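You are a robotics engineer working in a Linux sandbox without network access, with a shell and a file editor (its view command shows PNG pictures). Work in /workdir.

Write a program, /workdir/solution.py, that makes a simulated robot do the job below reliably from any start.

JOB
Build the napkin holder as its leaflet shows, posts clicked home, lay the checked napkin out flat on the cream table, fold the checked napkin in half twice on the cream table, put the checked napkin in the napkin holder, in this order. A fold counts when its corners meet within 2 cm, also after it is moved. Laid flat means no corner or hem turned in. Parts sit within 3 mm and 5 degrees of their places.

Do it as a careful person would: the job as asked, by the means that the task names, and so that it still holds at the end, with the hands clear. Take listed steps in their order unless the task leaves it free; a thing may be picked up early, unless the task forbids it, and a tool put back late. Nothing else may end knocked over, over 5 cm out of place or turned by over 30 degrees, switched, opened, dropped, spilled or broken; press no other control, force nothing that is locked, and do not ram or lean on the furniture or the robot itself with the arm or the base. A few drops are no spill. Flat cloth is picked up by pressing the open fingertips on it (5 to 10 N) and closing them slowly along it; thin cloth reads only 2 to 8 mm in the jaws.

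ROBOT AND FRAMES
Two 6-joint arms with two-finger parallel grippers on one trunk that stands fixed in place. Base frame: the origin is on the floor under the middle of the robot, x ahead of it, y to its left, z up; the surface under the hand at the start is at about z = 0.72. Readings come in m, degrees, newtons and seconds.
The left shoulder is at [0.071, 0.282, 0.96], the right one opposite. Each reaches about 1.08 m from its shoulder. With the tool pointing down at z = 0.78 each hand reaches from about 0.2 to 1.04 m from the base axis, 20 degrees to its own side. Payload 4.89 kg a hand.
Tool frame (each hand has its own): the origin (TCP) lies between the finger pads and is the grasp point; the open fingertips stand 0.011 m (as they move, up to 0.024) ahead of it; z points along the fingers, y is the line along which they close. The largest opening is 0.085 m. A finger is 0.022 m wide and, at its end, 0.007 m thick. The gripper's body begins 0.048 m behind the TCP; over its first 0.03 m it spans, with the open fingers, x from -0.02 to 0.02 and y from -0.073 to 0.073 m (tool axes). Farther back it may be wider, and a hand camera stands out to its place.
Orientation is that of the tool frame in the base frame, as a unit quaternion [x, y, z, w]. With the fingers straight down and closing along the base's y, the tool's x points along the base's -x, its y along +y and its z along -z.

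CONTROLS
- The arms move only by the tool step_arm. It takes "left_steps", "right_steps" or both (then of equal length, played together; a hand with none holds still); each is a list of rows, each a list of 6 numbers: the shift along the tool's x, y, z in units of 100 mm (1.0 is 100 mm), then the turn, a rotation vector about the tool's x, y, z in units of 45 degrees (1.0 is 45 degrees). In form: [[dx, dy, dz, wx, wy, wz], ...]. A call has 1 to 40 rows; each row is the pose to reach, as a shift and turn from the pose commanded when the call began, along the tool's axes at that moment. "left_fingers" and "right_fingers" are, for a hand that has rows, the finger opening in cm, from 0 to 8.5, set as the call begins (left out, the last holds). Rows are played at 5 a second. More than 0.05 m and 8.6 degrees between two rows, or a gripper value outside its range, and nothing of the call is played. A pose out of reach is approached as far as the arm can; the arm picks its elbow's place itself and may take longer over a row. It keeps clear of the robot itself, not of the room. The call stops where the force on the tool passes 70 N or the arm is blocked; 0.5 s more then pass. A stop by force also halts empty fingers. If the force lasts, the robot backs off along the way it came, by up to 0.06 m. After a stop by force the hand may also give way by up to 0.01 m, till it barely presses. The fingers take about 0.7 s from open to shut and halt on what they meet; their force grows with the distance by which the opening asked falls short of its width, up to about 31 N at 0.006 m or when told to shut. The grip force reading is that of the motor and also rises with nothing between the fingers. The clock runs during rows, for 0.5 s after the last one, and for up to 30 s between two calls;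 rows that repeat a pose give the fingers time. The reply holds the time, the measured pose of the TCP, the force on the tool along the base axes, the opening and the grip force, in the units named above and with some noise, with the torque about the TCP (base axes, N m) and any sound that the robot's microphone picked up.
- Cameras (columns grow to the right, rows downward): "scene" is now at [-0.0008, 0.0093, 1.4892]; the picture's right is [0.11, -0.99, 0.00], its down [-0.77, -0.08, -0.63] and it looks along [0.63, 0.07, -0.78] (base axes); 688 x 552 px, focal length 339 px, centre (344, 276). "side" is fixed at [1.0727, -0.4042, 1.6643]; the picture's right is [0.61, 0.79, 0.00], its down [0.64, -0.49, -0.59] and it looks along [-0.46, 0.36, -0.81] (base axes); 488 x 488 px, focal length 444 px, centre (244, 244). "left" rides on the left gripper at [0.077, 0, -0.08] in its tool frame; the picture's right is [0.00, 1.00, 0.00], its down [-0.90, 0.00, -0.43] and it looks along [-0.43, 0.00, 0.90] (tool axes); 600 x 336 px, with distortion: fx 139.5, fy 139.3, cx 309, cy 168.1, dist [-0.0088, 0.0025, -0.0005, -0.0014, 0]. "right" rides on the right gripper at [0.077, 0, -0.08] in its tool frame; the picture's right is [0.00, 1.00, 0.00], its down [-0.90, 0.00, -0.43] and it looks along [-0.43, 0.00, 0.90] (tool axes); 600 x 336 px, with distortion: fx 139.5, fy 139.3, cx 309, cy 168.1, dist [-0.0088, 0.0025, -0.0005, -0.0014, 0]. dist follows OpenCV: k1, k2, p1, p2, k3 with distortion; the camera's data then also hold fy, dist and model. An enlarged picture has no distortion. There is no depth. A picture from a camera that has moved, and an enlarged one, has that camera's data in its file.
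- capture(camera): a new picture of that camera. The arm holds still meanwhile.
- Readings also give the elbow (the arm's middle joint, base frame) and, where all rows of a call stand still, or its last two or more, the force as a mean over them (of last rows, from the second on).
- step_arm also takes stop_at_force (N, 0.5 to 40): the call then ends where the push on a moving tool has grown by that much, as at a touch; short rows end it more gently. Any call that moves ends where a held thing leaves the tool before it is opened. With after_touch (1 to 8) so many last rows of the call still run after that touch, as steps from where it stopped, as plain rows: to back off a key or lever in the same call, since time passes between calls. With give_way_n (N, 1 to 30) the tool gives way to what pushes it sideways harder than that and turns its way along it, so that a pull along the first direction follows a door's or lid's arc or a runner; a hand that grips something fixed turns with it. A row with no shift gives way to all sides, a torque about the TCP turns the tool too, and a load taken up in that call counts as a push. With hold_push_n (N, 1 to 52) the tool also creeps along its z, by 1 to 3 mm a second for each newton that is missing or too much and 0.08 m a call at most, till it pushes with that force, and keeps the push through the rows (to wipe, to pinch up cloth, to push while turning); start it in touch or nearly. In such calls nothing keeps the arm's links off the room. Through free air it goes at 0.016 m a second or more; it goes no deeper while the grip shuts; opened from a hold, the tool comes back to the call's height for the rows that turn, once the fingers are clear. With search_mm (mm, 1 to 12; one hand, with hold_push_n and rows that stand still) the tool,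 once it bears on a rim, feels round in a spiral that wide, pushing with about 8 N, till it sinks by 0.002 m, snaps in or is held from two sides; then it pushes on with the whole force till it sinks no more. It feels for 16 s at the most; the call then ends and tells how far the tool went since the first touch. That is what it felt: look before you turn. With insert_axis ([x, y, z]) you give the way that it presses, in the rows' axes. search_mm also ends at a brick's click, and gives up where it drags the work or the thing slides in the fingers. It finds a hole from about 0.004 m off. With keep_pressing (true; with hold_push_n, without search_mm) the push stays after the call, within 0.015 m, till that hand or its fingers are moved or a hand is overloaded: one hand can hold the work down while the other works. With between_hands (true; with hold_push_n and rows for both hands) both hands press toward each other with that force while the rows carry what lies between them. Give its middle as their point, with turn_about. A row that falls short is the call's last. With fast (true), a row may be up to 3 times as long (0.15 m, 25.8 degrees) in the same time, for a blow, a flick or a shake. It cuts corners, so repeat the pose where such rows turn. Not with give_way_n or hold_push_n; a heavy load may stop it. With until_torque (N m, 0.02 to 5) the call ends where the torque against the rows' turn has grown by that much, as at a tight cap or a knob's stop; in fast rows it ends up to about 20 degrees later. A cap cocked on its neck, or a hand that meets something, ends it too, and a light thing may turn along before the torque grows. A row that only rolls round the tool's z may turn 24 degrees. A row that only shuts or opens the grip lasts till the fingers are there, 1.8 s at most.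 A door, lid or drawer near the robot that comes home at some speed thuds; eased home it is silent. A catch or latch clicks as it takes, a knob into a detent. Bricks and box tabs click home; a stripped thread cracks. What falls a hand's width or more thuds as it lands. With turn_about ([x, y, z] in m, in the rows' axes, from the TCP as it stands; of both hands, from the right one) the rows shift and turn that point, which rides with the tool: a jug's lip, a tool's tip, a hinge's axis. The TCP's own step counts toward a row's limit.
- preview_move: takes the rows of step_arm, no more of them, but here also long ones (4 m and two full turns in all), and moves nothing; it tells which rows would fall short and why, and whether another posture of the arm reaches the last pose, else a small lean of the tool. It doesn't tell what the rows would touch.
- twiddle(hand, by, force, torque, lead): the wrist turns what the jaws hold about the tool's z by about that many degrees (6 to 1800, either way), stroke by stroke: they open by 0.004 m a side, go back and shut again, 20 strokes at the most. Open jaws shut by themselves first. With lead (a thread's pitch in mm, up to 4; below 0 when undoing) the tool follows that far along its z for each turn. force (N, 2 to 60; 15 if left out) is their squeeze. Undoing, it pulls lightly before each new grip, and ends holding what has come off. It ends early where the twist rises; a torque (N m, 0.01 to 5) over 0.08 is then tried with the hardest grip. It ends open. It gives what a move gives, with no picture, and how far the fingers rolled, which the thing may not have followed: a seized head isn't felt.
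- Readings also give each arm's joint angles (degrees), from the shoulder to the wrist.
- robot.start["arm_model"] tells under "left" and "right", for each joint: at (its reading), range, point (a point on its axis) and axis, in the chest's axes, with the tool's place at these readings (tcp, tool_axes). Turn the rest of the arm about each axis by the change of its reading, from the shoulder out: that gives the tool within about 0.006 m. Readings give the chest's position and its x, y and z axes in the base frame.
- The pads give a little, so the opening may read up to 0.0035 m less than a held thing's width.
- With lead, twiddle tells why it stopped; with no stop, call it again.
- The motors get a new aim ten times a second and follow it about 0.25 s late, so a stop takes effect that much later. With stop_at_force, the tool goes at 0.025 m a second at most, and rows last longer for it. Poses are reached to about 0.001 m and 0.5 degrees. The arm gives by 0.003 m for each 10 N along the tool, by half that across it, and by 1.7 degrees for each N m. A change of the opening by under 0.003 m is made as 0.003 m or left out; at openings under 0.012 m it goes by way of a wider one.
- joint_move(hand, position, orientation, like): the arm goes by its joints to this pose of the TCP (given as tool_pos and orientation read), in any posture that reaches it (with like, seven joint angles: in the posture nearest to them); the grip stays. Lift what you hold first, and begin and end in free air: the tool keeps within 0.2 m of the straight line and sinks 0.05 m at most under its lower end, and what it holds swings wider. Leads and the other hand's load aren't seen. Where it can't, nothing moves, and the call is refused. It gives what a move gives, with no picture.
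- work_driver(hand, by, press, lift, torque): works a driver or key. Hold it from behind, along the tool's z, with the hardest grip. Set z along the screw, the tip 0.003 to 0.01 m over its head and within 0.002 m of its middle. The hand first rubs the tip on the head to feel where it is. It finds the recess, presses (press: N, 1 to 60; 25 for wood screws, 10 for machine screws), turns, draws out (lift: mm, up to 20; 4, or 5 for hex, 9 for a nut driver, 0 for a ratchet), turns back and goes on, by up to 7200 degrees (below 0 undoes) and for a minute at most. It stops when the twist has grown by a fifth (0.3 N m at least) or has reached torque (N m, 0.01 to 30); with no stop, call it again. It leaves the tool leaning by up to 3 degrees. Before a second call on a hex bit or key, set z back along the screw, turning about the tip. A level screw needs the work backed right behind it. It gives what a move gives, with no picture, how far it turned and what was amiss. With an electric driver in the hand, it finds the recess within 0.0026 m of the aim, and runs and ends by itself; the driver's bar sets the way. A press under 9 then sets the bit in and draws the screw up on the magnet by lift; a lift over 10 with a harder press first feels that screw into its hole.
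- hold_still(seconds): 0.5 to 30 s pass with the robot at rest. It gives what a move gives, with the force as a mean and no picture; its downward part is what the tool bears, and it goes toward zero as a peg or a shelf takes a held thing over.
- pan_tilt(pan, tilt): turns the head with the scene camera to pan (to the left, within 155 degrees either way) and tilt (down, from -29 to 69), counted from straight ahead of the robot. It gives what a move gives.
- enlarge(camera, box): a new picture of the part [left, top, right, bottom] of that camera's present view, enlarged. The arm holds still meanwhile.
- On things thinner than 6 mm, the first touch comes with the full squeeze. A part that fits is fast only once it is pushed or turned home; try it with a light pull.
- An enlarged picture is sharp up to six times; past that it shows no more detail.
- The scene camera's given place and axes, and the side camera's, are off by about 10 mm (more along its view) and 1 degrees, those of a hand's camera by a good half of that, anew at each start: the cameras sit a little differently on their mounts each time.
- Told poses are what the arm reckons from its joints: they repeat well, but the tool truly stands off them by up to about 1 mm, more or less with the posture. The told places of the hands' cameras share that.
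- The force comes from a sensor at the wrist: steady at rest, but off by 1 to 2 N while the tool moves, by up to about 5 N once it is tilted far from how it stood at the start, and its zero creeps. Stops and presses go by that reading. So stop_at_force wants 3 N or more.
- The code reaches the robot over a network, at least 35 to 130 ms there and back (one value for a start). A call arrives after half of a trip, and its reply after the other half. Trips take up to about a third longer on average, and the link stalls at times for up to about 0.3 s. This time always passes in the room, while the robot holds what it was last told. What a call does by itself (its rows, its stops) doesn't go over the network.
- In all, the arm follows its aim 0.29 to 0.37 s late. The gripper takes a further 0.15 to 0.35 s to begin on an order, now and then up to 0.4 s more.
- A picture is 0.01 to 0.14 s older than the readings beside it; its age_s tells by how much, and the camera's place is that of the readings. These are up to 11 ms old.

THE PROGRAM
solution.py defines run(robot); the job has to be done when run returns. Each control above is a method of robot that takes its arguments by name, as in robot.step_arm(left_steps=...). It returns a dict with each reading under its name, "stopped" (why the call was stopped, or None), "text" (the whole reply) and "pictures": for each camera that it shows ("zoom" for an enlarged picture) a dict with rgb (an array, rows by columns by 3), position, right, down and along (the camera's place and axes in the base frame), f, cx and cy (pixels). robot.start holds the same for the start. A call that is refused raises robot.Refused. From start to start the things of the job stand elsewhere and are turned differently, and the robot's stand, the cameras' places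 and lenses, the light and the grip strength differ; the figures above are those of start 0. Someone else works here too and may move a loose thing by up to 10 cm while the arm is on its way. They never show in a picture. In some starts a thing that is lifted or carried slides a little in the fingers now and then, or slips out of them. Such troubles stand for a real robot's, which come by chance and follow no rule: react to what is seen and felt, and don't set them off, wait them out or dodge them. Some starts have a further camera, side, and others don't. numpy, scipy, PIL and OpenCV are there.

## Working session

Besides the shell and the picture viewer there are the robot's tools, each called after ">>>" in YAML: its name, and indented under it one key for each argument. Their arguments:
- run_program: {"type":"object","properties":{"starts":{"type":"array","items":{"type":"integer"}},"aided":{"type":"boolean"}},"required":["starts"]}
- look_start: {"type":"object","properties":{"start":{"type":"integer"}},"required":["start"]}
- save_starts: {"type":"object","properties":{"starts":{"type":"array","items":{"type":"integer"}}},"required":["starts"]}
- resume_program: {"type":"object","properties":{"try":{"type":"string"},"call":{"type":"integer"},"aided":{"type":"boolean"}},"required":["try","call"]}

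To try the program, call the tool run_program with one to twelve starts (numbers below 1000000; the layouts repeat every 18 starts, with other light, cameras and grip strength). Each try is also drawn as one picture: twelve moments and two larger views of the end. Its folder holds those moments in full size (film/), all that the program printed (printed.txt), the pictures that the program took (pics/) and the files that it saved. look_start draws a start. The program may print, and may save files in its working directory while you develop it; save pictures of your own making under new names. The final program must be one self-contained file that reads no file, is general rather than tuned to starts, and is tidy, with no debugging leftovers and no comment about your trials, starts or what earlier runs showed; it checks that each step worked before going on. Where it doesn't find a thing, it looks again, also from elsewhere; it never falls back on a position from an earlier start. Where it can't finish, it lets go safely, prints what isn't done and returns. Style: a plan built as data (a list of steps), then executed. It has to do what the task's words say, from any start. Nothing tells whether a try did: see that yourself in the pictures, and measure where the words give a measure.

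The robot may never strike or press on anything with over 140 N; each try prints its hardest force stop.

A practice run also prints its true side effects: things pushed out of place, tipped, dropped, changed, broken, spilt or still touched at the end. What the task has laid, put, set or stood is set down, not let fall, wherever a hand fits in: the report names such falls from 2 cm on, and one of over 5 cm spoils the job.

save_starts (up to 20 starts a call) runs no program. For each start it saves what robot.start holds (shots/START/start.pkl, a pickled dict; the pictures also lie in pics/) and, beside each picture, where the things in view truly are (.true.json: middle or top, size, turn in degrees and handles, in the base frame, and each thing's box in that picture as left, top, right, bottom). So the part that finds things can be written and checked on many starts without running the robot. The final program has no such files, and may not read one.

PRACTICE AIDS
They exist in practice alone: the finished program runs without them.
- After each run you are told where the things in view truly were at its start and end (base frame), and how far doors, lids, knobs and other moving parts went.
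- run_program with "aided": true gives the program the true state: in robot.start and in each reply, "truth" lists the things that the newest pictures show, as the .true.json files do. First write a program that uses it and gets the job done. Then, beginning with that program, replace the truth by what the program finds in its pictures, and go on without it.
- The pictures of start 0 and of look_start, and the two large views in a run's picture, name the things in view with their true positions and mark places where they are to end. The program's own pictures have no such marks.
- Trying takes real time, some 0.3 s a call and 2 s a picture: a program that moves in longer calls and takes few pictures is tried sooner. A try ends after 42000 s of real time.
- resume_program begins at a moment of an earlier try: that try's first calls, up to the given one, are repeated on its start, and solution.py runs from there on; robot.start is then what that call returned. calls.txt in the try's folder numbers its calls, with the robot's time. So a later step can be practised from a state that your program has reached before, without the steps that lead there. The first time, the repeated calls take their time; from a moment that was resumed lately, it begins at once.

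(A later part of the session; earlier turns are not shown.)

```bash
cd /workdir; cat src/fold.py
```

```text
# ---------------------------------------------------------------- folding the napkin

HALF, STRIPE, HEM, JAMMED = 0.156, 0.0064, 0.009, 0.0045
# Stops as (way from the middle of the folded napkin's place, height, share of the lean).
LANDING = ((-0.17, 0.188, 0), (-0.16, 0.15, 0), (-0.06, 0.109, 0), (0.026, 0.028, 0.57))
Manner = collections.namedtuple("Manner", "width stretch landing leaving")
HALVING = Manner(SIDE, 0.01, LANDING + ((0.057, 0.008, 1),), ((0.09, 0.022, 0.85), (0.082, 0.04, 0.3), (0.07, 0.04, 0)))
QUARTERING = Manner(SIDE / 2, 0.004, LANDING + ((0.057, 0.004, 1), (0.054, 0.008, 1)), ((0.045, 0.06, 0),))
Fold = collections.namedtuple("Fold", "cost holds tools spin way centre lean manner")


def line_pinches(bench, ends, acrosses, gaps=(0.012,), hem=STILL):
    """The ways for both hands to raise a small, even pleat at the two ends of a line. Where two hems lie on each other at its
    first end, facing the way `hem`, only the fingertips' corners press on them, which drives the lower one too."""
    return two_handed(bench, [Hold(end, across, STILL, 0.038, lean=lean) for end, across, lean in zip(ends, acrosses, (hem, STILL))], gaps)


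def swinging(bench, tools, place, spin, height, spread=0.0):
    """The stops that carry the hanging napkin to that place and turn it on the way."""
    start = held_line(tools)[0]
    for share in np.linspace(0, 1, 2 + int(abs(spin) / 25))[:-1]:
        yield swung(bench, tools, start + share * (at_height(place, TABLE) - start) + UP * height, share * spin, spread=spread)


def fold_course(bench, plan, tools, spread=0.0):
    """The stops that hang the halves up, those that draw them onto the table, the front one underneath, and those
    that take the open fingers off them."""
    def along(path):
        return (swung(bench, tools, plan.centre + plan.way * s + UP * z, plan.spin, plan.way, plan.lean * leaned, spread)
                for s, z, leaned in path)

    lifting = swinging(bench, tools, plan.centre + plan.way * LANDING[0][0], plan.spin, LANDING[0][1], spread)
    return lifting, along(plan.manner.landing), along(plan.manner.leaving)


def best_fold(bench, starts, manner, sequel):
    """The cheapest fold that the arms can do, or None. `starts` holds (cost, holds, tools, front); `sequel` tells the cost
    of the step that follows a fold."""
    blocks, plans, known, best = bench.blocks(), [], {}, None
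    for angle, x, y in itertools.product(range(0, 360, 30), (0, -0.04, -0.08, 0.05), (0, -0.05, 0.06, 0.12)):
        way, centre = direction(angle), bench.spot + vec(x, y, 0)
        foot = rim_of(centre + way * LANDING[0][0], way, 0, manner.width)
        if min(clearance(bench, rim_of(centre, way, HALF + 0.01, manner.width), blocks[1:]), leeway(foot, blocks[1:])) > 0.01:
            for (cost, holds, tools, front), lean in itertools.product(starts, (35, 20)):
                spin = wrap(angle - heading(front))
                if abs(spin) < 115:
                    cost += 2 * norm(centre - bench.spot) + abs(spin) * manner.width / 33 + abs(wrap(angle, 90)) / 200 + (35 - lean) / 20
                    plans.append(Fold(cost, holds, tools, spin, way, centre, lean, manner))
    for plan in sorted(plans, key=lambda plan: plan.cost):
        if best is not None and plan.cost > best.cost - 0.1:
            break
        key = id(plan.centre)
        if plan.cost + known.get(key, 0) < (best.cost if best else np.inf) and passes(
                bench, plan.tools, itertools.chain(*fold_course(bench, plan, plan.tools)), blocks):
            if key not in known:
                known[key] = sequel(plan)
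            if plan.cost + known[key] < (best.cost if best else np.inf):
                best = plan._replace(cost=plan.cost + known[key])
    return best


def first_fold(bench, napkin):
    starts = []
    for k in range(2):
        a, b, c, d = np.roll(napkin.corners, -k, 0)
        ends = np.array([a + b, d + c]) / 2
        inward = unit(ends[1] - ends[0]) * 0.03
        for cost, holds, tools in line_pinches(bench, ends + (inward, -inward), (unit(b - a), unit(c - d)), (0.012, 0.07)):
            starts += [(0.5 * cost, holds, tools, np.cross(UP, inward) * sense) for sense in (1, -1)]

    def sequel(plan):
        pinches = line_pinches(bench, plan.centre + np.outer((1, -1), plan.way) * (HALF / 2 - 0.015), [np.cross(UP, plan.way)] * 2)
        return 2 * max(0.05, min((cost for cost, _, _ in pinches), default=np.inf) - 0.7)

    return best_fold(bench, starts, HALVING, sequel)


def second_starts(bench, napkin):
    middle, long, short = napkin.box()
    ends = np.array([np.mean([napkin.edge(middle + short * k, long * sense) for k in (-0.3, 0.3)], axis=0) for sense in (1, -1)])
    hem, across = unit(short) * np.sign(short @ bench.hems[0]), unit(ends[0] - ends[1])
    points = [napkin.edge(ends.mean(0), out) - out * inset for out, inset in ((hem, 0), (-hem, 0.012))]
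    return [(0.7 * cost, holds, tools, np.cross(UP, hem) * sense)
            for cost, holds, tools in line_pinches(bench, points, (across, across), (0.012, 0.045), hem) for sense in (1, -1)]


def second_fold(bench, napkin):
    """The same grip has to take the napkin on into the holder."""
    def sequel(plan):
        *_, tools = fold_course(bench, plan, plan.tools)[2]
        return 0 if any(stowings(bench, [(0, None, tools, plan.way)])) else np.inf

    starts = [(plan.cost, *start[1:]) for start in second_starts(bench, napkin) for plan in itertools.islice(stowings(bench, [start]), 1)]
    return best_fold(bench, starts, QUARTERING, sequel)


def stripe_offset(view, point, across, along):
    """How far from the point, along `across`, the clearest white stripe lies, or None; it is looked at over the stretch `along`."""
    offsets = np.arange(-0.024, 0.0245, 0.001)
    places = point + np.outer(offsets, across)[:, None] + np.outer(np.linspace(0, 1, 15), along)
    profile = ndimage.gaussian_filter1d(np.median(view.sample(view.project(places), view.logs[..., 0]), axis=1), 1.5)
    ridge = profile[7:-7] - np.maximum(profile[:-14], profile[14:])
    weights = np.maximum(ridge - ridge.max() / 2, 0)
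    return float(offsets[7:-7] @ weights / weights.sum()) if ridge.max() > 0.12 else None


def hem_offset(view, point, out):
    """How far out from the point the cloth ends."""
    offsets = np.arange(-0.015, 0.03, 0.0005)
    places = point + np.outer(offsets, out)[:, None] + np.outer(np.linspace(-0.024, 0.024, 17), np.cross(UP, out))
    red, _, blue = untinted(view)
    profile = np.median(view.sample(view.project(places), blue - red), axis=1)
    bare = profile[-6:].mean()
    end = np.flatnonzero(profile > bare + 0.1).max(initial=0)
    return offsets[np.flatnonzero(profile > (bare + profile[max(0, end - 6)]) / 2).max(initial=0)]


def centred(bench, napkin, hand, tool, hold):
    """The tool pose moved so that the napkin's middle line lies midway between the fingers, and leaning fingers press just
    inside the hem. That line is the edge of the middle stripe which faces the white hem."""
    view = bench.eyes[hand].look(area(hold.point, 0.06, 0))
    offset = stripe_offset(view, hold.point, hold.across, unit(napkin.middle - hold.point) * 0.025)
    if offset is not None:
        white = np.sign(napkin.paleness(hold.across) - napkin.paleness(-hold.across))
        tool = shifted(tool, hold.across * (offset + white * STRIPE / 2))
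    note('centred', hand, offset, round(napkin.paleness(hold.across) - napkin.paleness(-hold.across), 2))
    if hold.lean.any():
        tool = shifted(tool, hold.lean * (np.clip(hem_offset(view, hold.point, hold.lean), -0.008, 0.014) - HEM))
        note('hem', hem_offset(view, hold.point, hold.lean), 'white' * bool(napkin.paleness(hold.lean) > 0.15))
    return tool


def pinch_line(bench, tools, holds):
    """Pinch all the layers at both ends of the line; tells whether the hands hold them. While a layer stays flat or the
    pleat jams, the fingers smooth it out again and take another bite."""
    rig, hem = bench.rig, sum(hold.lean for hold in holds.values())
    push = FIRM if hem.any() else PUSH
    # Coming down on a slant, the fingertips lay the edge of the first fold over outward.
    press_on(bench, tools, push, -hem * 0.008)
    for next_bite in (0.046, 0.048, 0.04, 0.048, 0.06):
        if pinch(bench, holds, push) and all(TWO_LAYERS * hold.lean.any() < rig.opening(hand) < JAMMED for hand, hold in holds.items()):
            return True
        dbg_tip(bench, 'thin', bench.hems, STILL)
        rig.stay(HANDS, 5, hold_push_n=push)
        rig.stay(HANDS, 6, fingers=next_bite, hold_push_n=push)
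        bench.pinches = []
    return False


def take_fold(bench, napkin, plan):
    """Pinch all the napkin's layers as the plan says; tells the ways in which its open sides will face once it is turned."""
    if plan is None:
        raise Spoilt("the napkin does not lie as it should, or not within reach")
    holds, hems = plan.holds, bench.hems
    dbg_plan('fold', plan.tools)
    note('plan', round(plan.cost, 2), 'spin', round(plan.spin), 'way', round(heading(plan.way)), plan.lean)
    hover(bench, plan.tools, holds)
    for _ in range(2):
        check_unmoved(bench, "left", napkin)
        if pinch_line(bench, {hand: centred(bench, napkin, hand, tool, holds[hand]) for hand, tool in plan.tools.items()}, holds):
            dbg_tip(bench, 'shut', hems, STILL)
            bench.hems = []
            return [turn(UP, plan.spin) @ hem for hem in hems]
        move_hands(bench, [raised(present(bench, HANDS), 0.04)], 0.1)
        glide(bench, [raised(plan.tools, 0.1)], 0.12, fingers=holds["left"].bite)
    raise Spoilt("the fingers do not catch all the layers")


def press_flat(bench, way):
    """Press the pleat under the fingertips down, which leans that way."""
    bench.rig.stay(HANDS, 1, fingers=0.004)
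    tools = {hand: touching(at_height(apply(tool, UP * TIP), TABLE), tool[:3, :3]) for hand, tool in present(bench, HANDS).items()}
    press_on(bench, tools, PUSH, way * 0.008)
    move_hands(bench, [raised(present(bench, HANDS), 0.06)], 0.12)


def fold(bench, napkin, plan):
    """Pinch up the middle line, so that the halves hang together, draw them onto the table and open the fingers; tells the
    stops that lead on from there."""
    hems, tools = take_fold(bench, napkin, plan), present(bench, HANDS)
    carry(bench, [next(fold_course(bench, plan, tools)[0])], 0.12)
    lifting, landing, leaving = map(list, fold_course(bench, plan, tools, draw_taut(bench, plan.manner.stretch)))
    dbg_tip(bench, 'hang', hems, -UP * 0.15)
    bench.napkin, bench.trail = plan.centre, -plan.way
    carry(bench, lifting[1:] + landing, 0.1)
    dbg_hands(bench, 'down', HANDS[:1])
    release(bench, 0.022)
    dbg_tip(bench, 'loose', hems, -plan.way * 0.16, 3)
    bench.hems = hems + [-plan.way]
    return leaving


def halved(bench, napkin):
    return len(bench.hems) == 1 and napkin.measures(SIDE, SIDE / 2)


def see_half(bench):
    napkin = last_seen(bench)
    if not halved(bench, napkin):
        raise Spoilt("the halves do not meet")
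    return napkin


def fold_once(bench):
    napkin = last_seen(bench)
    plan = first_fold(bench, napkin) if napkin.flat else None
    move_hands(bench, fold(bench, napkin, plan), 0.1)
    press_flat(bench, plan.way)
    lift_off(bench, HANDS)
    bench.seen = see_half(bench)


def fold_again(bench):
    """The open fingers stay about the fold, ready to take it on to the holder."""
    napkin = see_half(bench)
    bench.onward = fold(bench, napkin, second_fold(bench, napkin))
    bench.rig.stay(HANDS, 10)


# ---------------------------------------------------------------- putting it away

# Stops as (way from the holder's middle, height, lean).
OVER_WALL = ((-0.165, 0.22, 0), (-0.165, 0.175, 0), (-0.1, 0.16, 10), (-0.03, 0.112, 20))
INTO_HOLDER = ((0.022, 0.064, 20), (0.052, 0.036, 12), (0.066, 0.022, 4))
OUT_OF_HOLDER = ((0.07, 0.034, 2), (0.076, 0.066, 0), (0.076, 0.14, 0))
Stowing = collections.namedtuple("Stowing", "cost tools spin way shift")


def stow_course(bench, plan):
    """The stops that hang the folded napkin up before the holder, those that draw it over its side, which bends its end back,
    those that lay it down, and those that take the open fingers off it."""
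    def along(path):
        return (swung(bench, plan.tools, middle + plan.way * s + UP * z, plan.spin, plan.way, lean, slack=30) for s, z, lean in path)

    middle = at_height(bench.holder[:3, 3], TABLE)
    lifting = swinging(bench, plan.tools, middle + plan.way * OVER_WALL[0][0], plan.spin, OVER_WALL[0][1])
    return itertools.chain(lifting, along(OVER_WALL[:1])), along(OVER_WALL[1:]), along(INTO_HOLDER), along(OUT_OF_HOLDER)


def with_holder_slid(bench, shift):
    imagined = copy.copy(bench)
    imagined.holder = shifted(bench.holder, shift)
    return imagined


def stowings(bench, starts, shifts=(STILL,)):
    """The ways, cheapest first, to take the napkin from one of the starts into the holder, slid by one of the shifts."""
    plans = []
    for (cost, _, tools, front), k, shift in itertools.product(starts, range(4), shifts):
        way = direction(heading(bench.holder[:3, 0]) + 90 * k)
        stretch = max(norm((bench.holder[:3, 3] + shift + way * 0.07 - bench.rig.arms[hand].root)[:2]) for hand in tools)
        # Other things may lie close behind the holder and to its right.
        spin, crowded = wrap(heading(way) - heading(front)), max(0, way[1], -way[0])
        if abs(spin) < 115:
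            cost += abs(spin) / 200 + 1.5 * crowded + 0.15 * np.count_nonzero(shift) + norm(shift) + 6 * max(0, stretch - 0.91)
            plans.append(Stowing(cost, tools, spin, way, shift))
    for plan in sorted(plans, key=lambda plan: plan.cost):
        imagined = with_holder_slid(bench, plan.shift)
        if passes(imagined, plan.tools, itertools.chain(*stow_course(imagined, plan)), imagined.blocks()):
            yield plan


def holder_shifts(bench, napkin):
    """The ways to slide the holder toward the robot's middle that keep it on the table and off the napkin."""
    yield STILL
    for x, y in itertools.product((0, -0.04, -0.08, -0.11), (0.06, 0.12, 0.17, 0.22, 0.27)):
        imagined = with_holder_slid(bench, vec(x, y, 0))
        plate = rim_of(imagined.holder[:3, 3], imagined.holder[:3, 0], *SLAB.half[:2] * 2)
        if min(inside(bench.table, plate).min() + 0.02, leeway(plate, bench.fixtures()[1:])) > 0.003 \
                and not on_holder(imagined, napkin.rim, 0.03).any():
            yield vec(x, y, 0)


def best_shift(bench, napkin):
    """How the holder is to be slid so that the halved napkin can be folded and taken on into it, or None."""
    plans = stowings(bench, second_starts(bench, napkin), list(holder_shifts(bench, napkin)))
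    return next((plan.shift for plan in plans if second_fold(with_holder_slid(bench, plan.shift), napkin)), None)


def fetch_holder(bench):
    """Turn the halved napkin lengthwise, so that the hands work side by side, and slide the holder to where both reach it."""
    napkin = see_half(bench)
    askew = wrap(heading(napkin.box()[1]), 180)
    shift = best_shift(bench, napkin) if abs(askew) < 25 else None
    if shift is None:
        turn_napkin(bench, napkin, pivot(bench), -askew)
        napkin = see_half(bench)
        shift = best_shift(bench, napkin)
    note('plan fetch', shift)
    if shift is None:
        raise Spoilt("the hands cannot take the napkin from there to the holder")
    for seat, way in ((NEAR_SLAT, AHEAD), (LEFT_SLAT, LEFT)):
        if shift @ way:
            pull_holder(bench, seat, shift * way)
    if not shift.any():
        check_holder(bench)
    bench.seen = napkin


def put_away(bench):
    """Shut the fingers on the last fold again and lay the napkin in the holder."""
    rising, hems, bench.onward = bench.onward, bench.hems, None
    plan = rising and next(stowings(bench, [(0, None, rising[-1], -hems[-1])]), None)
    note('plan', plan and (round(plan.cost, 2), round(plan.spin), round(heading(plan.way))))
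    if not plan or not shut(bench, HANDS):
        raise Spoilt("the fingers have lost the fold")
    dbg_hands(bench, 'shut', HANDS)
    lifting, crossing, landing, leaving = map(list, stow_course(bench, plan))
    bench.hems = []
    carry(bench, rising + lifting, 0.1)
    dbg_tip(bench, 'stow', hems, -UP * 0.15)
    if not any(track_holder(copy.copy(bench), [bench.eyes[hand].look(holder_box(bench))]) for hand in HANDS[::-1]):
        raise Spoilt("the holder is no longer where it was")
    carry(bench, crossing, 0.1)
    bench.napkin = at_height(bench.holder[:3, 3], TABLE)
    carry(bench, landing, 0.025, stop_at_force=15)
    dbg_hands(bench, 'in', HANDS)
    release(bench, 0.022)
    move_hands(bench, leaving, 0.1)
    bench.hems = [turn(UP, plan.spin) @ hem for hem in hems]
    lift_off(bench, HANDS)


# ---------------------------------------------------------------- checking the corners

def close_up(view, tip):
    """A fine map about that tip, with how blue and how bright it is and where the napkin's dye shows."""
    plan = Plan(tip, 0.06, 0.0003, tip[2])
    pixels = view.project(plan.grid()).clip(0, vec(*view.rgb.shape[1::-1]) - 2)
    red, green, blue = (ndimage.gaussian_filter(view.sample(pixels, colour), 1) for colour in untinted(view))
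    return plan, blue - red, green, ndimage.binary_opening(blue - red > 0.45, iterations=8)


def corner_rim(view, tip):
    """The napkin's outline about that tip. Against the holder's plate, a white hem in shadow shows only by its brink."""
    plan, tint, light, dyed = close_up(view, tip)
    if not dyed.any():
        raise Trouble("the napkin's corner does not show")
    beside = abs(ndimage.distance_transform_edt(~dyed) * plan.cell - 0.02) < 0.012
    if tip[2] < PLATE_TOP:
        cloth = tint > np.median(tint[beside]) + 0.14
    else:
        plate, brink = beside & (tint > 0), light - ndimage.gaussian_filter(light, 4)
        pale = (light > np.percentile(light[plate], 70) + 0.35) | (brink > 0.012 + 3 * np.median(abs(brink[plate])))
        cloth = (pale | (tint > np.median(tint[plate]) + 0.13)) & ~ndimage.binary_dilation(tint < -0.15, iterations=4)
    cloth = ndimage.binary_closing(ndimage.binary_opening(cloth, np.ones((2, 2))), np.ones((5, 5)))
    labels, _ = ndimage.label(ndimage.binary_opening(ndimage.binary_fill_holes(cloth), iterations=3))
    return plan.outline(labels == np.bincount(labels[dyed]).argmax(), 1.5)


def stagger(view, tip, out):
    """How far apart the layers' corners seem at the tip that points that way; each makes a step in the outline."""
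    rim = corner_rim(view, tip)
    before, after = rim - np.roll(rim, 9, 0), np.roll(rim, -9, 0) - rim
    bend = np.degrees(np.arctan2(np.cross(before, after)[:, 2], (before * after).sum(1)))
    outward = (before - after) @ out > 0.55 * np.linalg.norm(before - after, axis=1)
    corners = rim[outward & (bend > 34) & (bend == ndimage.maximum_filter1d(bend, 13)) & (np.linalg.norm(rim - tip, axis=1) < 0.05)]
    dbg_steps(view, tip, rim, corners)
    return max((norm(np.cross(a - b, unit(tip - view.place))) for a in corners for b in corners), default=0.0)


def rise(above, slant, tip, out):
    """How far a corner stands up at the tip: in the slant view it seems to reach out farther than from above."""
    farther = (corner_rim(slant, tip) @ out).max() - (corner_rim(above, tip) @ out).max()
    return farther * (slant.place - tip)[2] / ((tip - slant.place) @ out)


def slant_view(bench, tip, out):
    """A picture of the tip that points that way, from low over the napkin."""
    blocks = bench.blocks()
    for lean, angle, hand, side in itertools.product((0, 15, 30), (0, 25, -25, 45, -45), HANDS[::-1], (90, -90)):
        arm, eye = bench.rig.arms[hand], bench.eyes[hand]
        axes = leaning(arm.root - tip, lean) @ facing(heading(out) + angle + side)
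        tool = pose(tip - direction(heading(out) + angle) * 0.21 + UP * 0.17 - axes @ eye.mount[:3, 3], axes)
        if bench.room(hand, tool, WIDE, blocks) > 0.012 and arm.margin(tool) > 8:
            bench.take_over(hand)
            bench.travel(hand, tool, fingers=WIDE)
            return eye.look(area(tip, 0.05))
    raise Trouble("no camera gets to the napkin's corner")


def check_spread(spread, most):
    if spread > most:
        raise Spoilt(f"the napkin's corners may lie {1000 * spread:.0f} mm apart")


def check_fold(bench):
    """Make sure that the corners meet on the table, as far as the head's camera sees them between the arms."""
    tip = held_line(present(bench, HANDS))[0] + HALF * (bench.hems[0] / 2 + bench.hems[1]) + UP * 0.004
    view, out = head_view(bench.rig, tip), unit(sum(bench.hems))
    plan, _, _, dyed = close_up(view, tip)
    if dyed.any():
        cloth = plan.places(np.argwhere(dyed))
        check_spread(stagger(view, cloth[np.argmax(cloth @ out)], out), 0.014)


def check_stowed(bench):
    """Make sure that the napkin lies in the holder with its four corners together."""
    napkin, out = see_napkin(bench), unit(sum(bench.hems))
    if not napkin.measures(SIDE / 2, SIDE / 2) or not on_holder(bench, napkin.rim, -0.015).all():
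        raise Spoilt("the napkin does not lie neatly in the holder")
    tip = napkin.tip(out).place
    above, slant = look_down(bench, tip, 0.3, 0.06), slant_view(bench, tip, out)
    # A corner that stands up counts for more, since it may hide others.
    check_spread(max(np.hypot(stagger(above, tip, out), 1.4 * rise(above, slant, tip, out)), stagger(slant, tip, out)), 0.017)
    dbg_again()
```

```bash
cd /workdir; cat src/flat.py
```

```text
# ---------------------------------------------------------------- turning the napkin on the table

def pivot(bench):
    """The place near the free spot where the napkin has most room to turn."""
    blocks = bench.blocks()[1:]
    return max((bench.spot + vec(-x, y, 0) for x, y in itertools.product((0, 0.02, 0.04), (0, 0.04, 0.08))),
               key=lambda place: min(leeway(place[None], blocks), 0.24) - 0.3 * norm(place - bench.spot))


def stroke_course(bench, tools, place, spin):
    return (swung(bench, tools, place, spin * share) for share in np.linspace(0, 1, 2 + int(abs(spin) / 15)))


def best_stroke(bench, depth, middle, place, angle):
    """The holds and tools with which both hands can turn the napkin by the largest share of the angle, and that share.
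    `depth` tells how far points, counted from the napkin's middle, lie inside it."""
    blocks = bench.blocks()
    for strokes, radius, skew in itertools.product((1, 2, 3, 4), (0.11, 0.08), (0, 20, -20, 40, -40, 60, -60)):
        spin = angle / strokes
        line = 90 - spin / 2 + skew
        offsets = np.outer((radius, -radius), direction(line))
        if abs(spin) / 2 + abs(skew) < 85 and depth(offsets).min() > 0.022 and inside(bench.table, middle + offsets).min() > 0.03:
            pairs = [{hand: Hold(middle + offset, direction(line + closing), STILL, NARROW) for hand, offset in zip(HANDS, offsets)}
                     for closing in (0, 90)]
            options = [(cost, holds, tools) for holds in pairs for cost, tools in takes(bench, holds)]
            for _, holds, tools in sorted(options, key=lambda option: option[0]):
                if passes(bench, tools, stroke_course(bench, tools, place, spin), blocks):
                    return holds, tools, spin
    raise Trouble("the hands cannot turn the napkin")


def turn_napkin(bench, napkin, place, angle):
    """Press both hands on the napkin, slide it to that place and turn it there, stroke by stroke."""
    middle, done = at_height(napkin.middle, TABLE), 0.0
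    bench.turns += 1
    while middle is not place or abs(angle - done) > 1:
        holds, tools, spin = best_stroke(
            bench, lambda offsets: napkin.depth(napkin.middle + offsets @ turn(UP, done)), middle, place, angle - done)
        dbg_plan('turn', tools)
        note('plan turn', round(angle), round(spin), place[:2])
        hover(bench, tools, holds)
        press_on(bench, tools, PUSH)
        level = at_height(place, np.mean([fingertips(bench, hand)[2] for hand in HANDS]))
        if move_hands(bench, list(stroke_course(bench, present(bench, HANDS), level, spin)), 0.07, hold_push_n=PUSH)["stopped"]:
            raise Trouble("the hands met something while they turned the napkin")
        move_hands(bench, [raised(present(bench, HANDS), 0.06)], 0.12)
        lift_off(bench, HANDS)
        middle, done, bench.napkin = place, done + spin, place
        bench.hems = [turn(UP, spin) @ hem for hem in bench.hems]
        bench.trail = None if bench.trail is None else turn(UP, spin) @ bench.trail


# ---------------------------------------------------------------- laying the napkin out flat

NEARLY = 0.87
Drape = collections.namedtuple("Drape", "drop span length width")
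CONE, TRIANGLE, SQUARE = Drape(0.42, 0, 0.45, 0.18), Drape(0.235, 0.42, 0.25, 0.46), Drape(0.3, 0.29, SIDE, SIDE)
# The stops that draw the napkin onto the table, as (share of the way, share of the drop).
DRAWING = ((0.24, 0.93), (0.52, 0.62), (0.76, 0.35), (1, 0.11), (0.99, 0.02))
# A grasp with a `twist` can be had only once the napkin is turned by that angle.
Grasp = collections.namedtuple("Grasp", "cost shape holds front twist", defaults=(None,))
Landing = collections.namedtuple("Landing", "cost way centre run scraped")
Round = collections.namedtuple("Round", "cost grasp tools spin landing")


def beak_hold(tip, inset=0.028):
    """A pinch that folds the tip along its middle."""
    return Hold(tip.place - tip.out * inset, np.cross(UP, tip.out), STILL, 0.05)


def corner_hold(tip, inset=0.035):
    """A pinch in which the outer finger draws a corner inward."""
    return Hold(tip.place - tip.out * inset, -tip.out, -tip.out * 0.023, 0.046)


def hem_grasps(bench, napkin, cost, holds, front):
    """The napkin hangs open from the two ends of a hem. They are taken as they lie or after the napkin is turned."""
    for pair in either_hand(*holds):
        yield Grasp(cost, SQUARE, pair, front)
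    for way in (0, -90):
        twist, place = wrap(way - heading(front)), pivot(bench)
        spin = turn(UP, twist)
        moved = (hold._replace(point=place + spin @ (hold.point - napkin.middle), across=spin @ hold.across, drag=spin @ hold.drag)
                 for hold in holds)
        for pair in either_hand(*moved):
            yield Grasp(cost + 0.15 + abs(twist) / 1500 + 0.4 * bench.turns, SQUARE, pair, direction(way), twist)


def square_grasps(bench, napkin, stubborn):
    """What is turned in falls open if it hangs at the bottom, so the hem with the truest corners is taken. A corner that
    stays tucked under can be swept out once the napkin is laid on its other face."""
    corners, tips = napkin.corners, napkin.tips()
    gaps = [norm(tip.place - corner) + max(0, abs(tip.angle - 100) - 12) / 1200 for tip, corner in zip(tips, corners)]
    for k in range(4):
        if max(gaps[k], gaps[k - 1]) < 0.085:
            holds = [corner_hold(tip) if tip.angle > 70 else beak_hold(tip) for tip in (tips[k], tips[k - 1])]
            cost, front = 16 * (gaps[k] + gaps[k - 1]), unit(corners[k] - corners[k - 3])
            yield from hem_grasps(bench, napkin, cost, holds, front)
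            if stubborn and napkin.share > NEARLY:
                yield from hem_grasps(bench, napkin, cost - 1.5, holds, -front)


def triangle_grasps(bench, napkin, ends, lenience):
    """Where the napkin lies folded from corner to corner, its short sides are hems, and the upper of its two apexes is wanted.
    Which kind of pinch leaves the lower one behind depends on the weave, so they are tried in turn."""
    up = unit(np.cross(UP, ends[0].place - ends[1].place))
    up *= np.sign(up @ (napkin.middle - ends[0].place))
    apex = napkin.tip(up)
    hold = (corner_hold, beak_hold)[len(bench.missed) % 2](napkin.top_corner(apex))._replace(single=True)
    for end, far_end in (ends, ends[::-1]):
        side = apex.place - end.place
        if side @ up > 0.165 * lenience and apex.angle < 135 / lenience and 0.24 * lenience < norm(side) < 0.35:
            cost, front = 0.7 + 6 * abs(SIDE - norm(side)) + max(0, end.angle - 65) / 60, unit(np.cross(UP, side))
            yield from hem_grasps(bench, napkin, cost, (hold, beak_hold(end)), front * np.sign(front @ (end.place - far_end.place)))


def chord_grasps(bench, napkin):
    """A cone has a corner at each end, and hung from these it becomes a triangle, if at times a crumpled one."""
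    longest = max((direction(angle) for angle in range(0, 180, 10)), key=lambda way: np.ptp(napkin.rim @ way))
    ends = sorted((napkin.tip(way) for way in (longest, -longest)), key=lambda end: -end.place[1])
    chord, lenience = ends[0].place - ends[1].place, 0.84 if bench.rounds[-1:] == [TRIANGLE] else 1
    sides = list(triangle_grasps(bench, napkin, ends, lenience)) if 0.38 * lenience < napkin.share < 0.65 and norm(chord) > 0.34 else []
    cost, holds = 1.9 + 8 * max(0, 0.42 - norm(chord)) + 0.8 * bool(sides), dict(zip(HANDS, map(beak_hold, ends)))
    return sides + [Grasp(cost, TRIANGLE, holds, unit(np.cross(UP, chord)) * sense) for sense in (1, -1) if norm(chord) > 0.36]


def within_walls(bench, hold):
    """The hold, moved off the holder's sides if it lies on the plate."""
    if not on_holder(bench, hold.point):
        return hold
    return hold._replace(point=apply(bench.holder, apply(np.linalg.inv(bench.holder), hold.point).clip(-0.04, 0.04)))


def cone_grasps(bench, napkin):
    """Hung from any tip, the napkin becomes a cone; if no tip can be had, its middle has to do. Where cones do not open
    it, its layers are parted there."""
    parting = len(list(itertools.takewhile(lambda shape: shape is CONE, bench.rounds[::-1]))) % 4 == 3 and not bench.missed
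    knot = napkin.plan.places(np.argwhere(napkin.stripes).mean(0)) if napkin.stripes.any() else napkin.middle
    tips = {tuple(tip.place.round(2)): tip for tip in (napkin.tip(direction(angle)) for angle in range(0, 360, 10))}
    deepest = napkin.plan.places(np.unravel_index(napkin.depths.argmax(), napkin.depths.shape))
    for hand, tip in itertools.product(HANDS, tips.values()):
        free = norm(tip.place - knot) if bench.trail is None else (tip.place - napkin.middle) @ bench.trail
        yield Grasp(3.9 - 4 * min(free, 0.25) + max(0, tip.angle - 85) / 60, CONE, {hand: beak_hold(tip)}, tip.out)
    for hand, angle in itertools.product(HANDS, (0, 90)):
        way = direction(angle + 30 * len(bench.missed))
        hold = within_walls(bench, beak_hold(Tip(deepest, way, 360), 0))._replace(single=parting)
        yield Grasp(2.4 if parting else 8, CONE, {hand: hold}, way)


def unfolding_grasps(bench, napkin):
    """A folded napkin falls open when it is lifted by its top layer, on the side where its hems lie. Several pinches
    are tried in turn."""
    front, misses = unit(sum(bench.hems)), len(bench.missed)
    if len(bench.hems) == 1:
        holds = [beak_hold(Tip(napkin.edge(napkin.middle + np.cross(UP, front) * aside, front), front, 180), inset)
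                 for inset, aside in itertools.product((0.04, 0.06), (0.06, -0.06))]
    else:
        tip = napkin.tip(front)
        holds = corner_hold(tip), beak_hold(tip, 0.06), corner_hold(tip, 0.1), beak_hold(tip, 0.12)
    for hand, (k, hold) in itertools.product(HANDS, enumerate(holds)):
        yield Grasp(0.4 * ((k - misses) % 4), CONE, {hand: within_walls(bench, hold)._replace(single=misses < 4)}, front)


def grasps_on(bench, napkin):
    """The ways to take the napkin, best first. What has been tried in vain since the last cone counts for less."""
    tried = list(itertools.takewhile(lambda shape: shape is not CONE, bench.rounds[::-1]))
    found = [*cone_grasps(bench, napkin), *chord_grasps(bench, napkin), *(unfolding_grasps(bench, napkin) if bench.hems else ()),
             *(square_grasps(bench, napkin, bench.nearly >= 2) if napkin.share > 0.56 else ())]

    def cost(grasp):
        missed = sum(shape is grasp.shape and (grasp.twist is not None or norm(hold.point - place) < 0.03)
                     for hold in grasp.holds.values() for shape, place in bench.missed)
        again = grasp.shape is SQUARE and tried[:1] == [SQUARE] and bench.trail is not None \
            and turn(UP, grasp.twist or 0) @ bench.trail @ grasp.front < -0.7
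        return (grasp.cost + 0.4 * missed + (1.3 * (napkin.share < 0.7) + 0.1 * again) * tried.count(grasp.shape)
                + 4 * (grasp.shape is not SQUARE and napkin.share > 0.75))

    def on_table(hold):
        return inside(bench.table, hold.point + np.outer((-0.03, 0.03), hold.across)).min() > 0.008

    return sorted((grasp._replace(cost=cost(grasp)) for grasp in found if all(map(on_table, grasp.holds.values()))),
                  key=lambda grasp: grasp.cost)


def landings(bench, shape):
    """Where and which way that shape could be drawn onto the table; over its edge is best, which scrapes the cloth smooth."""
    blocks = bench.blocks()[1:]
    for angle, x, y, drag in itertools.product(range(0, 360, 30), (0, -0.04, 0.04), (0, 0.07, 0.14), (0.17, 0.13, 0.09, 0.05, 0.01)):
        way, centre, run = direction(angle), bench.spot + vec(x, y, 0), shape.length / 2 + drag
        foot, rim = rim_of(centre - way * run, way, 0, shape.width), rim_of(centre, way, shape.length, shape.width)
        overhang = -inside(bench.table, foot)
        scraped = bool(overhang.min() > 0.015)
        if (drag < 0.1 or scraped and shape is SQUARE) and (shape is not CONE or overhang.max() < 0) \
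                and clearance(bench, rim, blocks) > 0.005 and leeway(foot, blocks) > 0.015:
            askew = abs(wrap(angle, 90)) / 300 if shape is SQUARE else abs(wrap(angle - 90 * (shape is CONE), 180)) / 100
            yield Landing(1.2 * norm(centre - bench.spot) + max(3 * (0.09 - drag), (drag - 0.09) / 2) + askew
                          + (0.35 if shape is SQUARE else 0.15) * (not scraped) + 5 * max(0, 0.07 - leeway(rim, blocks)),
                          way, centre, run, scraped)


def course(bench, plan, tools, spread=0.0):
    """The stops that hang the napkin up and those that draw it onto the table."""
    shape, (_, way, centre, run, scraped) = plan.grasp.shape, plan.landing
    start, hang = held_line(tools)[0], centre - way * run
    top, length = max(0.33, shape.drop + 0.075), run + shape.length / 2 - 0.035
    lifting = (swung(bench, tools, start + along * (hang - start) + UP * z * top, plan.spin * spun, spread=-0.006)
               for along, z, spun in ((0.02, 0.18, 0), (0.1, 0.5, 0.1), (0.35, 0.85, 0.4), (0.7, 1, 0.75), (1, 1, 1)))
    laying = (swung(bench, tools, hang + way * along * length + UP * z * shape.drop, plan.spin, spread=spread)
              for along, z in ((0, 1.13),) + ((0, 0.88),) * scraped + DRAWING)
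    return lifting, laying


def feasible(bench, plan, start, stops, blocks):
    """Can the hands pass the stops and then open on the table?"""
    stops, kept = itertools.tee(stops)
    if not passes(bench, start, stops, blocks):
        return False
    ends = {hand: shifted(tool, ironing(tool, plan.landing.centre)) for hand, tool in list(kept)[-1].items()}
    return all(bench.room(hand, tool, IRON, blocks[1:]) > 0 for tools in (ends, withdrawn(ends)) for hand, tool in tools.items())


def rounds_for(bench, grasp, places):
    """All the rounds that begin with that grasp, feasible or not."""
    for (cost, tools), landing in itertools.product(takes(bench, grasp.holds), places):
        spin = wrap(heading(landing.way) - heading(grasp.front))
        if abs(spin) < (180 if len(tools) == 1 else 115 if grasp.twist is None else 5):
            yield Round(grasp.cost + 0.1 * cost + landing.cost + abs(spin) / 700, grasp, tools, spin, landing)


def best_round(bench, napkin):
    """The cheapest round that the arms can do."""
    blocks, best = bench.blocks(), None
    places = {shape: list(landings(bench, shape)) for shape in (CONE, TRIANGLE, SQUARE)}
    for grasp in grasps_on(bench, napkin):
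        limit = np.inf if best is None else best.cost
        if grasp.cost > limit:
            break
        plans = [plan for plan in rounds_for(bench, grasp, places[grasp.shape]) if plan.cost < limit]
        for plan in sorted(plans, key=lambda plan: plan.cost):
            tools = dragged(plan.tools, grasp.holds)
            if feasible(bench, plan, tools, itertools.chain(*course(bench, plan, tools, 0.01)), blocks):
                best = plan
                break
    if best is None:
        raise Trouble("no hand reaches the napkin")
    return best


def catch(bench, napkin, hand, tool, hold):
    """Pinch with one hand, with a wider bite each time that the cloth does not buckle; tells whether it has what it wants."""
    inward = unit(at_height(napkin.middle - hold.point, 0))
    for wider in (0, 0.01, 0.02):
        bite = hold.bite + wider
        start = shifted(tool, inward * wider / 2 + tool[:3, 2] * (tip_reach(hold.bite) - tip_reach(bite)))
        if wider:
            glide(bench, [raised({hand: start}, 0.07)], 0.12, fingers=bite)
        push = LIGHT if hold.single and not wider else PUSH
        press_on(bench, {hand: start}, push)
        caught = pinch(bench, {hand: hold._replace(drag=hold.drag * bite / hold.bite)}, push)
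        if caught and not (hold.single and bench.rig.opening(hand) > TWO_LAYERS):
            return True
        iron_out(bench, [hand], napkin.middle)
        if caught:
            break
    return False


def take_up(bench, napkin, plan):
    shape, holds = plan.grasp.shape, plan.grasp.holds
    hover(bench, plan.tools, holds)
    for hand in sorted(holds, key=lambda hand: not holds[hand].single):
        if not catch(bench, napkin, hand, plan.tools[hand], holds[hand]):
            bench.missed.append((shape, holds[hand].point))
            if bench.pinches:
                iron_out(bench, bench.pinches, napkin.middle)
            raise Trouble("the fingers did not catch the cloth as they should")
    bench.missed, bench.hems, bench.turns = [], [], 0
    bench.rounds.append(shape)
    bench.flipped = shape is SQUARE and (held_line(plan.tools)[0] - napkin.middle) @ plan.grasp.front < 0
    bench.nearly *= not bench.flipped
    return present(bench, plan.tools)


def spread_out(bench, napkin, plan):
    """One round: pinch the napkin up, let it hang, taut if from two hands, and draw it onto the table."""
    shape, landing = plan.grasp.shape, plan.landing
    dbg_round(plan)
    tools, spread = take_up(bench, napkin, plan), 0.0
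    carry(bench, list(course(bench, plan, tools)[0]), 0.2)
    if len(tools) == 2:
        slack = max(0.01, shape.span / 2 - norm(held_line(tools)[1]))
        most = next((most for most in (slack, slack / 2) if feasible(
            bench, plan, present(bench, tools), course(bench, plan, tools, most)[1], bench.blocks())), 0.01)
        spread = draw_taut(bench, most + 0.008) - 0.008
        dbg_hang(bench)
    bench.napkin, bench.trail = landing.centre, -landing.way
    carry(bench, list(course(bench, plan, tools, spread)[1]), 0.16)
    dbg_hands(bench, 'laid', list(tools) if shape is SQUARE else [])
    iron_out(bench, list(tools), landing.centre)
    lift_off(bench, tools)


def sweeps(bench, napkin):
    """Holds for the places where the cloth falls short of its square: one fingertip holds it down while the other strokes
    outward over what is turned in. Much that is missing lies underneath, and would only be creased, unless the napkin has
    just been turned over."""
    gaps, points, holds = napkin.gaps(), [], []
    faults = [gap for gap, blunt in zip(gaps, napkin.bluntness()) if gap[0] > 0.007 and blunt + gap[0] / 3 > 0.006]
    for gap, point, out in sorted(faults + [gap for gap in gaps[4:] if gap[0] > 0.012], key=lambda gap: -gap[0]):
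        ray = point - np.outer(np.arange(np.clip(2 * gap + 0.012, 0.068, 0.13), 0.2, 0.002) - NARROW / 2, out)
        start = ray[np.argmax(napkin.depth(ray) > 0.015)]
        worthwhile = gap < 0.036 and napkin.share > 0.9 or bench.flipped and (point - napkin.middle) @ bench.trail > 0
        if all(norm(point - taken) > 0.07 for taken in points):
            points.append(point)
            if worthwhile and inside(bench.table, point) > 0:
                holds.append(Hold(start, out, out * (WIDE - NARROW) / 2, NARROW, WIDE))
    return holds[:6]


def pulls(bench, napkin):
    """If the napkin lies askew, the turn in which both hands draw its shorter diagonal out."""
    short, long = sorted(napkin.corners[:2] - napkin.corners[2:], key=norm)
    skew, centre = norm(long) - norm(short), napkin.corners.mean(0)
    holds = [Hold(centre + out * 0.13, np.cross(UP, out), out * (skew / 4 + 0.002), NARROW, NARROW) for out in (unit(short), -unit(short))]
    note('skew', round(skew, 3))
    return [option[1:] for option in two_handed(bench, holds)[:1]] if skew > 0.02 and napkin.share > 0.92 else []


def well_placed(bench, napkin):
    return inside(bench.table, napkin.corners).min() > 0.003 and not (napkin.flat and first_fold(bench, napkin) is None)


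def smooth(bench, napkin):
    """Sweep out what is turned in and pull the napkin square, for as long as that helps."""
    before = np.inf
    while napkin.share > (0.78 if bench.flipped else 0.9):
        note('blunt', (1000 * napkin.bluntness()).round(), napkin.flat, 'flipped' * bool(bench.flipped))
        if napkin.share > 0.9 and not well_placed(bench, napkin):
            turn_napkin(bench, napkin, bench.spot + napkin.middle - napkin.corners.mean(0),
                        -wrap(heading(napkin.corners[0] - napkin.corners[1]), 90))
            napkin, bench.turns = see_napkin(bench), 0
        missing, holds, pull = sum(max(0, gap) for gap, _, _ in napkin.gaps()), sweeps(bench, napkin), pulls(bench, napkin)
        if not holds + pull or missing > 0.8 * before:
            break
        for share, tools in itertools.chain(shared_out(bench, holds), pull):
            dbg_plan('sweep', tools)
            hover(bench, tools, share)
            press_on(bench, tools, PUSH)
            move_hands(bench, [dragged(present(bench, tools), share)], 0.015,
                       fingers=max(hold.end for hold in share.values()), hold_push_n=PUSH)
            move_hands(bench, [raised(present(bench, tools), 0.06)], 0.12)
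            lift_off(bench, tools)
        napkin, before = see_napkin(bench), missing
        if napkin.flat and napkin.share > 0.975 and well_placed(bench, napkin):
            break
    bench.nearly += napkin.share > NEARLY
    return napkin


def lay_flat(bench):
    """Spread and smooth the napkin, round by round, till its whole square shows within reach."""
    bench.rounds, bench.missed, bench.turns, bench.nearly, smoothed = [], [], 0, 0, None
    for _ in range(40):
        if bench.time_left() < 0:
            break
        try:
            napkin = last_seen(bench)
            if smoothed != len(bench.rounds):
                smoothed = len(bench.rounds)
                napkin = smooth(bench, napkin)
            if napkin.flat and well_placed(bench, napkin):
                bench.seen, bench.hems, bench.missed, bench.flipped = napkin, [], [], False
                return
            plan = best_round(bench, napkin)
            if plan.grasp.twist is None:
                spread_out(bench, napkin, plan)
            else:
                turn_napkin(bench, napkin, pivot(bench), plan.grasp.twist)
        except Trouble as trouble:
            bench.report("spreading the napkin", trouble)
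            note('TROUBLE', trouble)
            free_hands(bench)
    raise Trouble("the napkin does not come flat")
```

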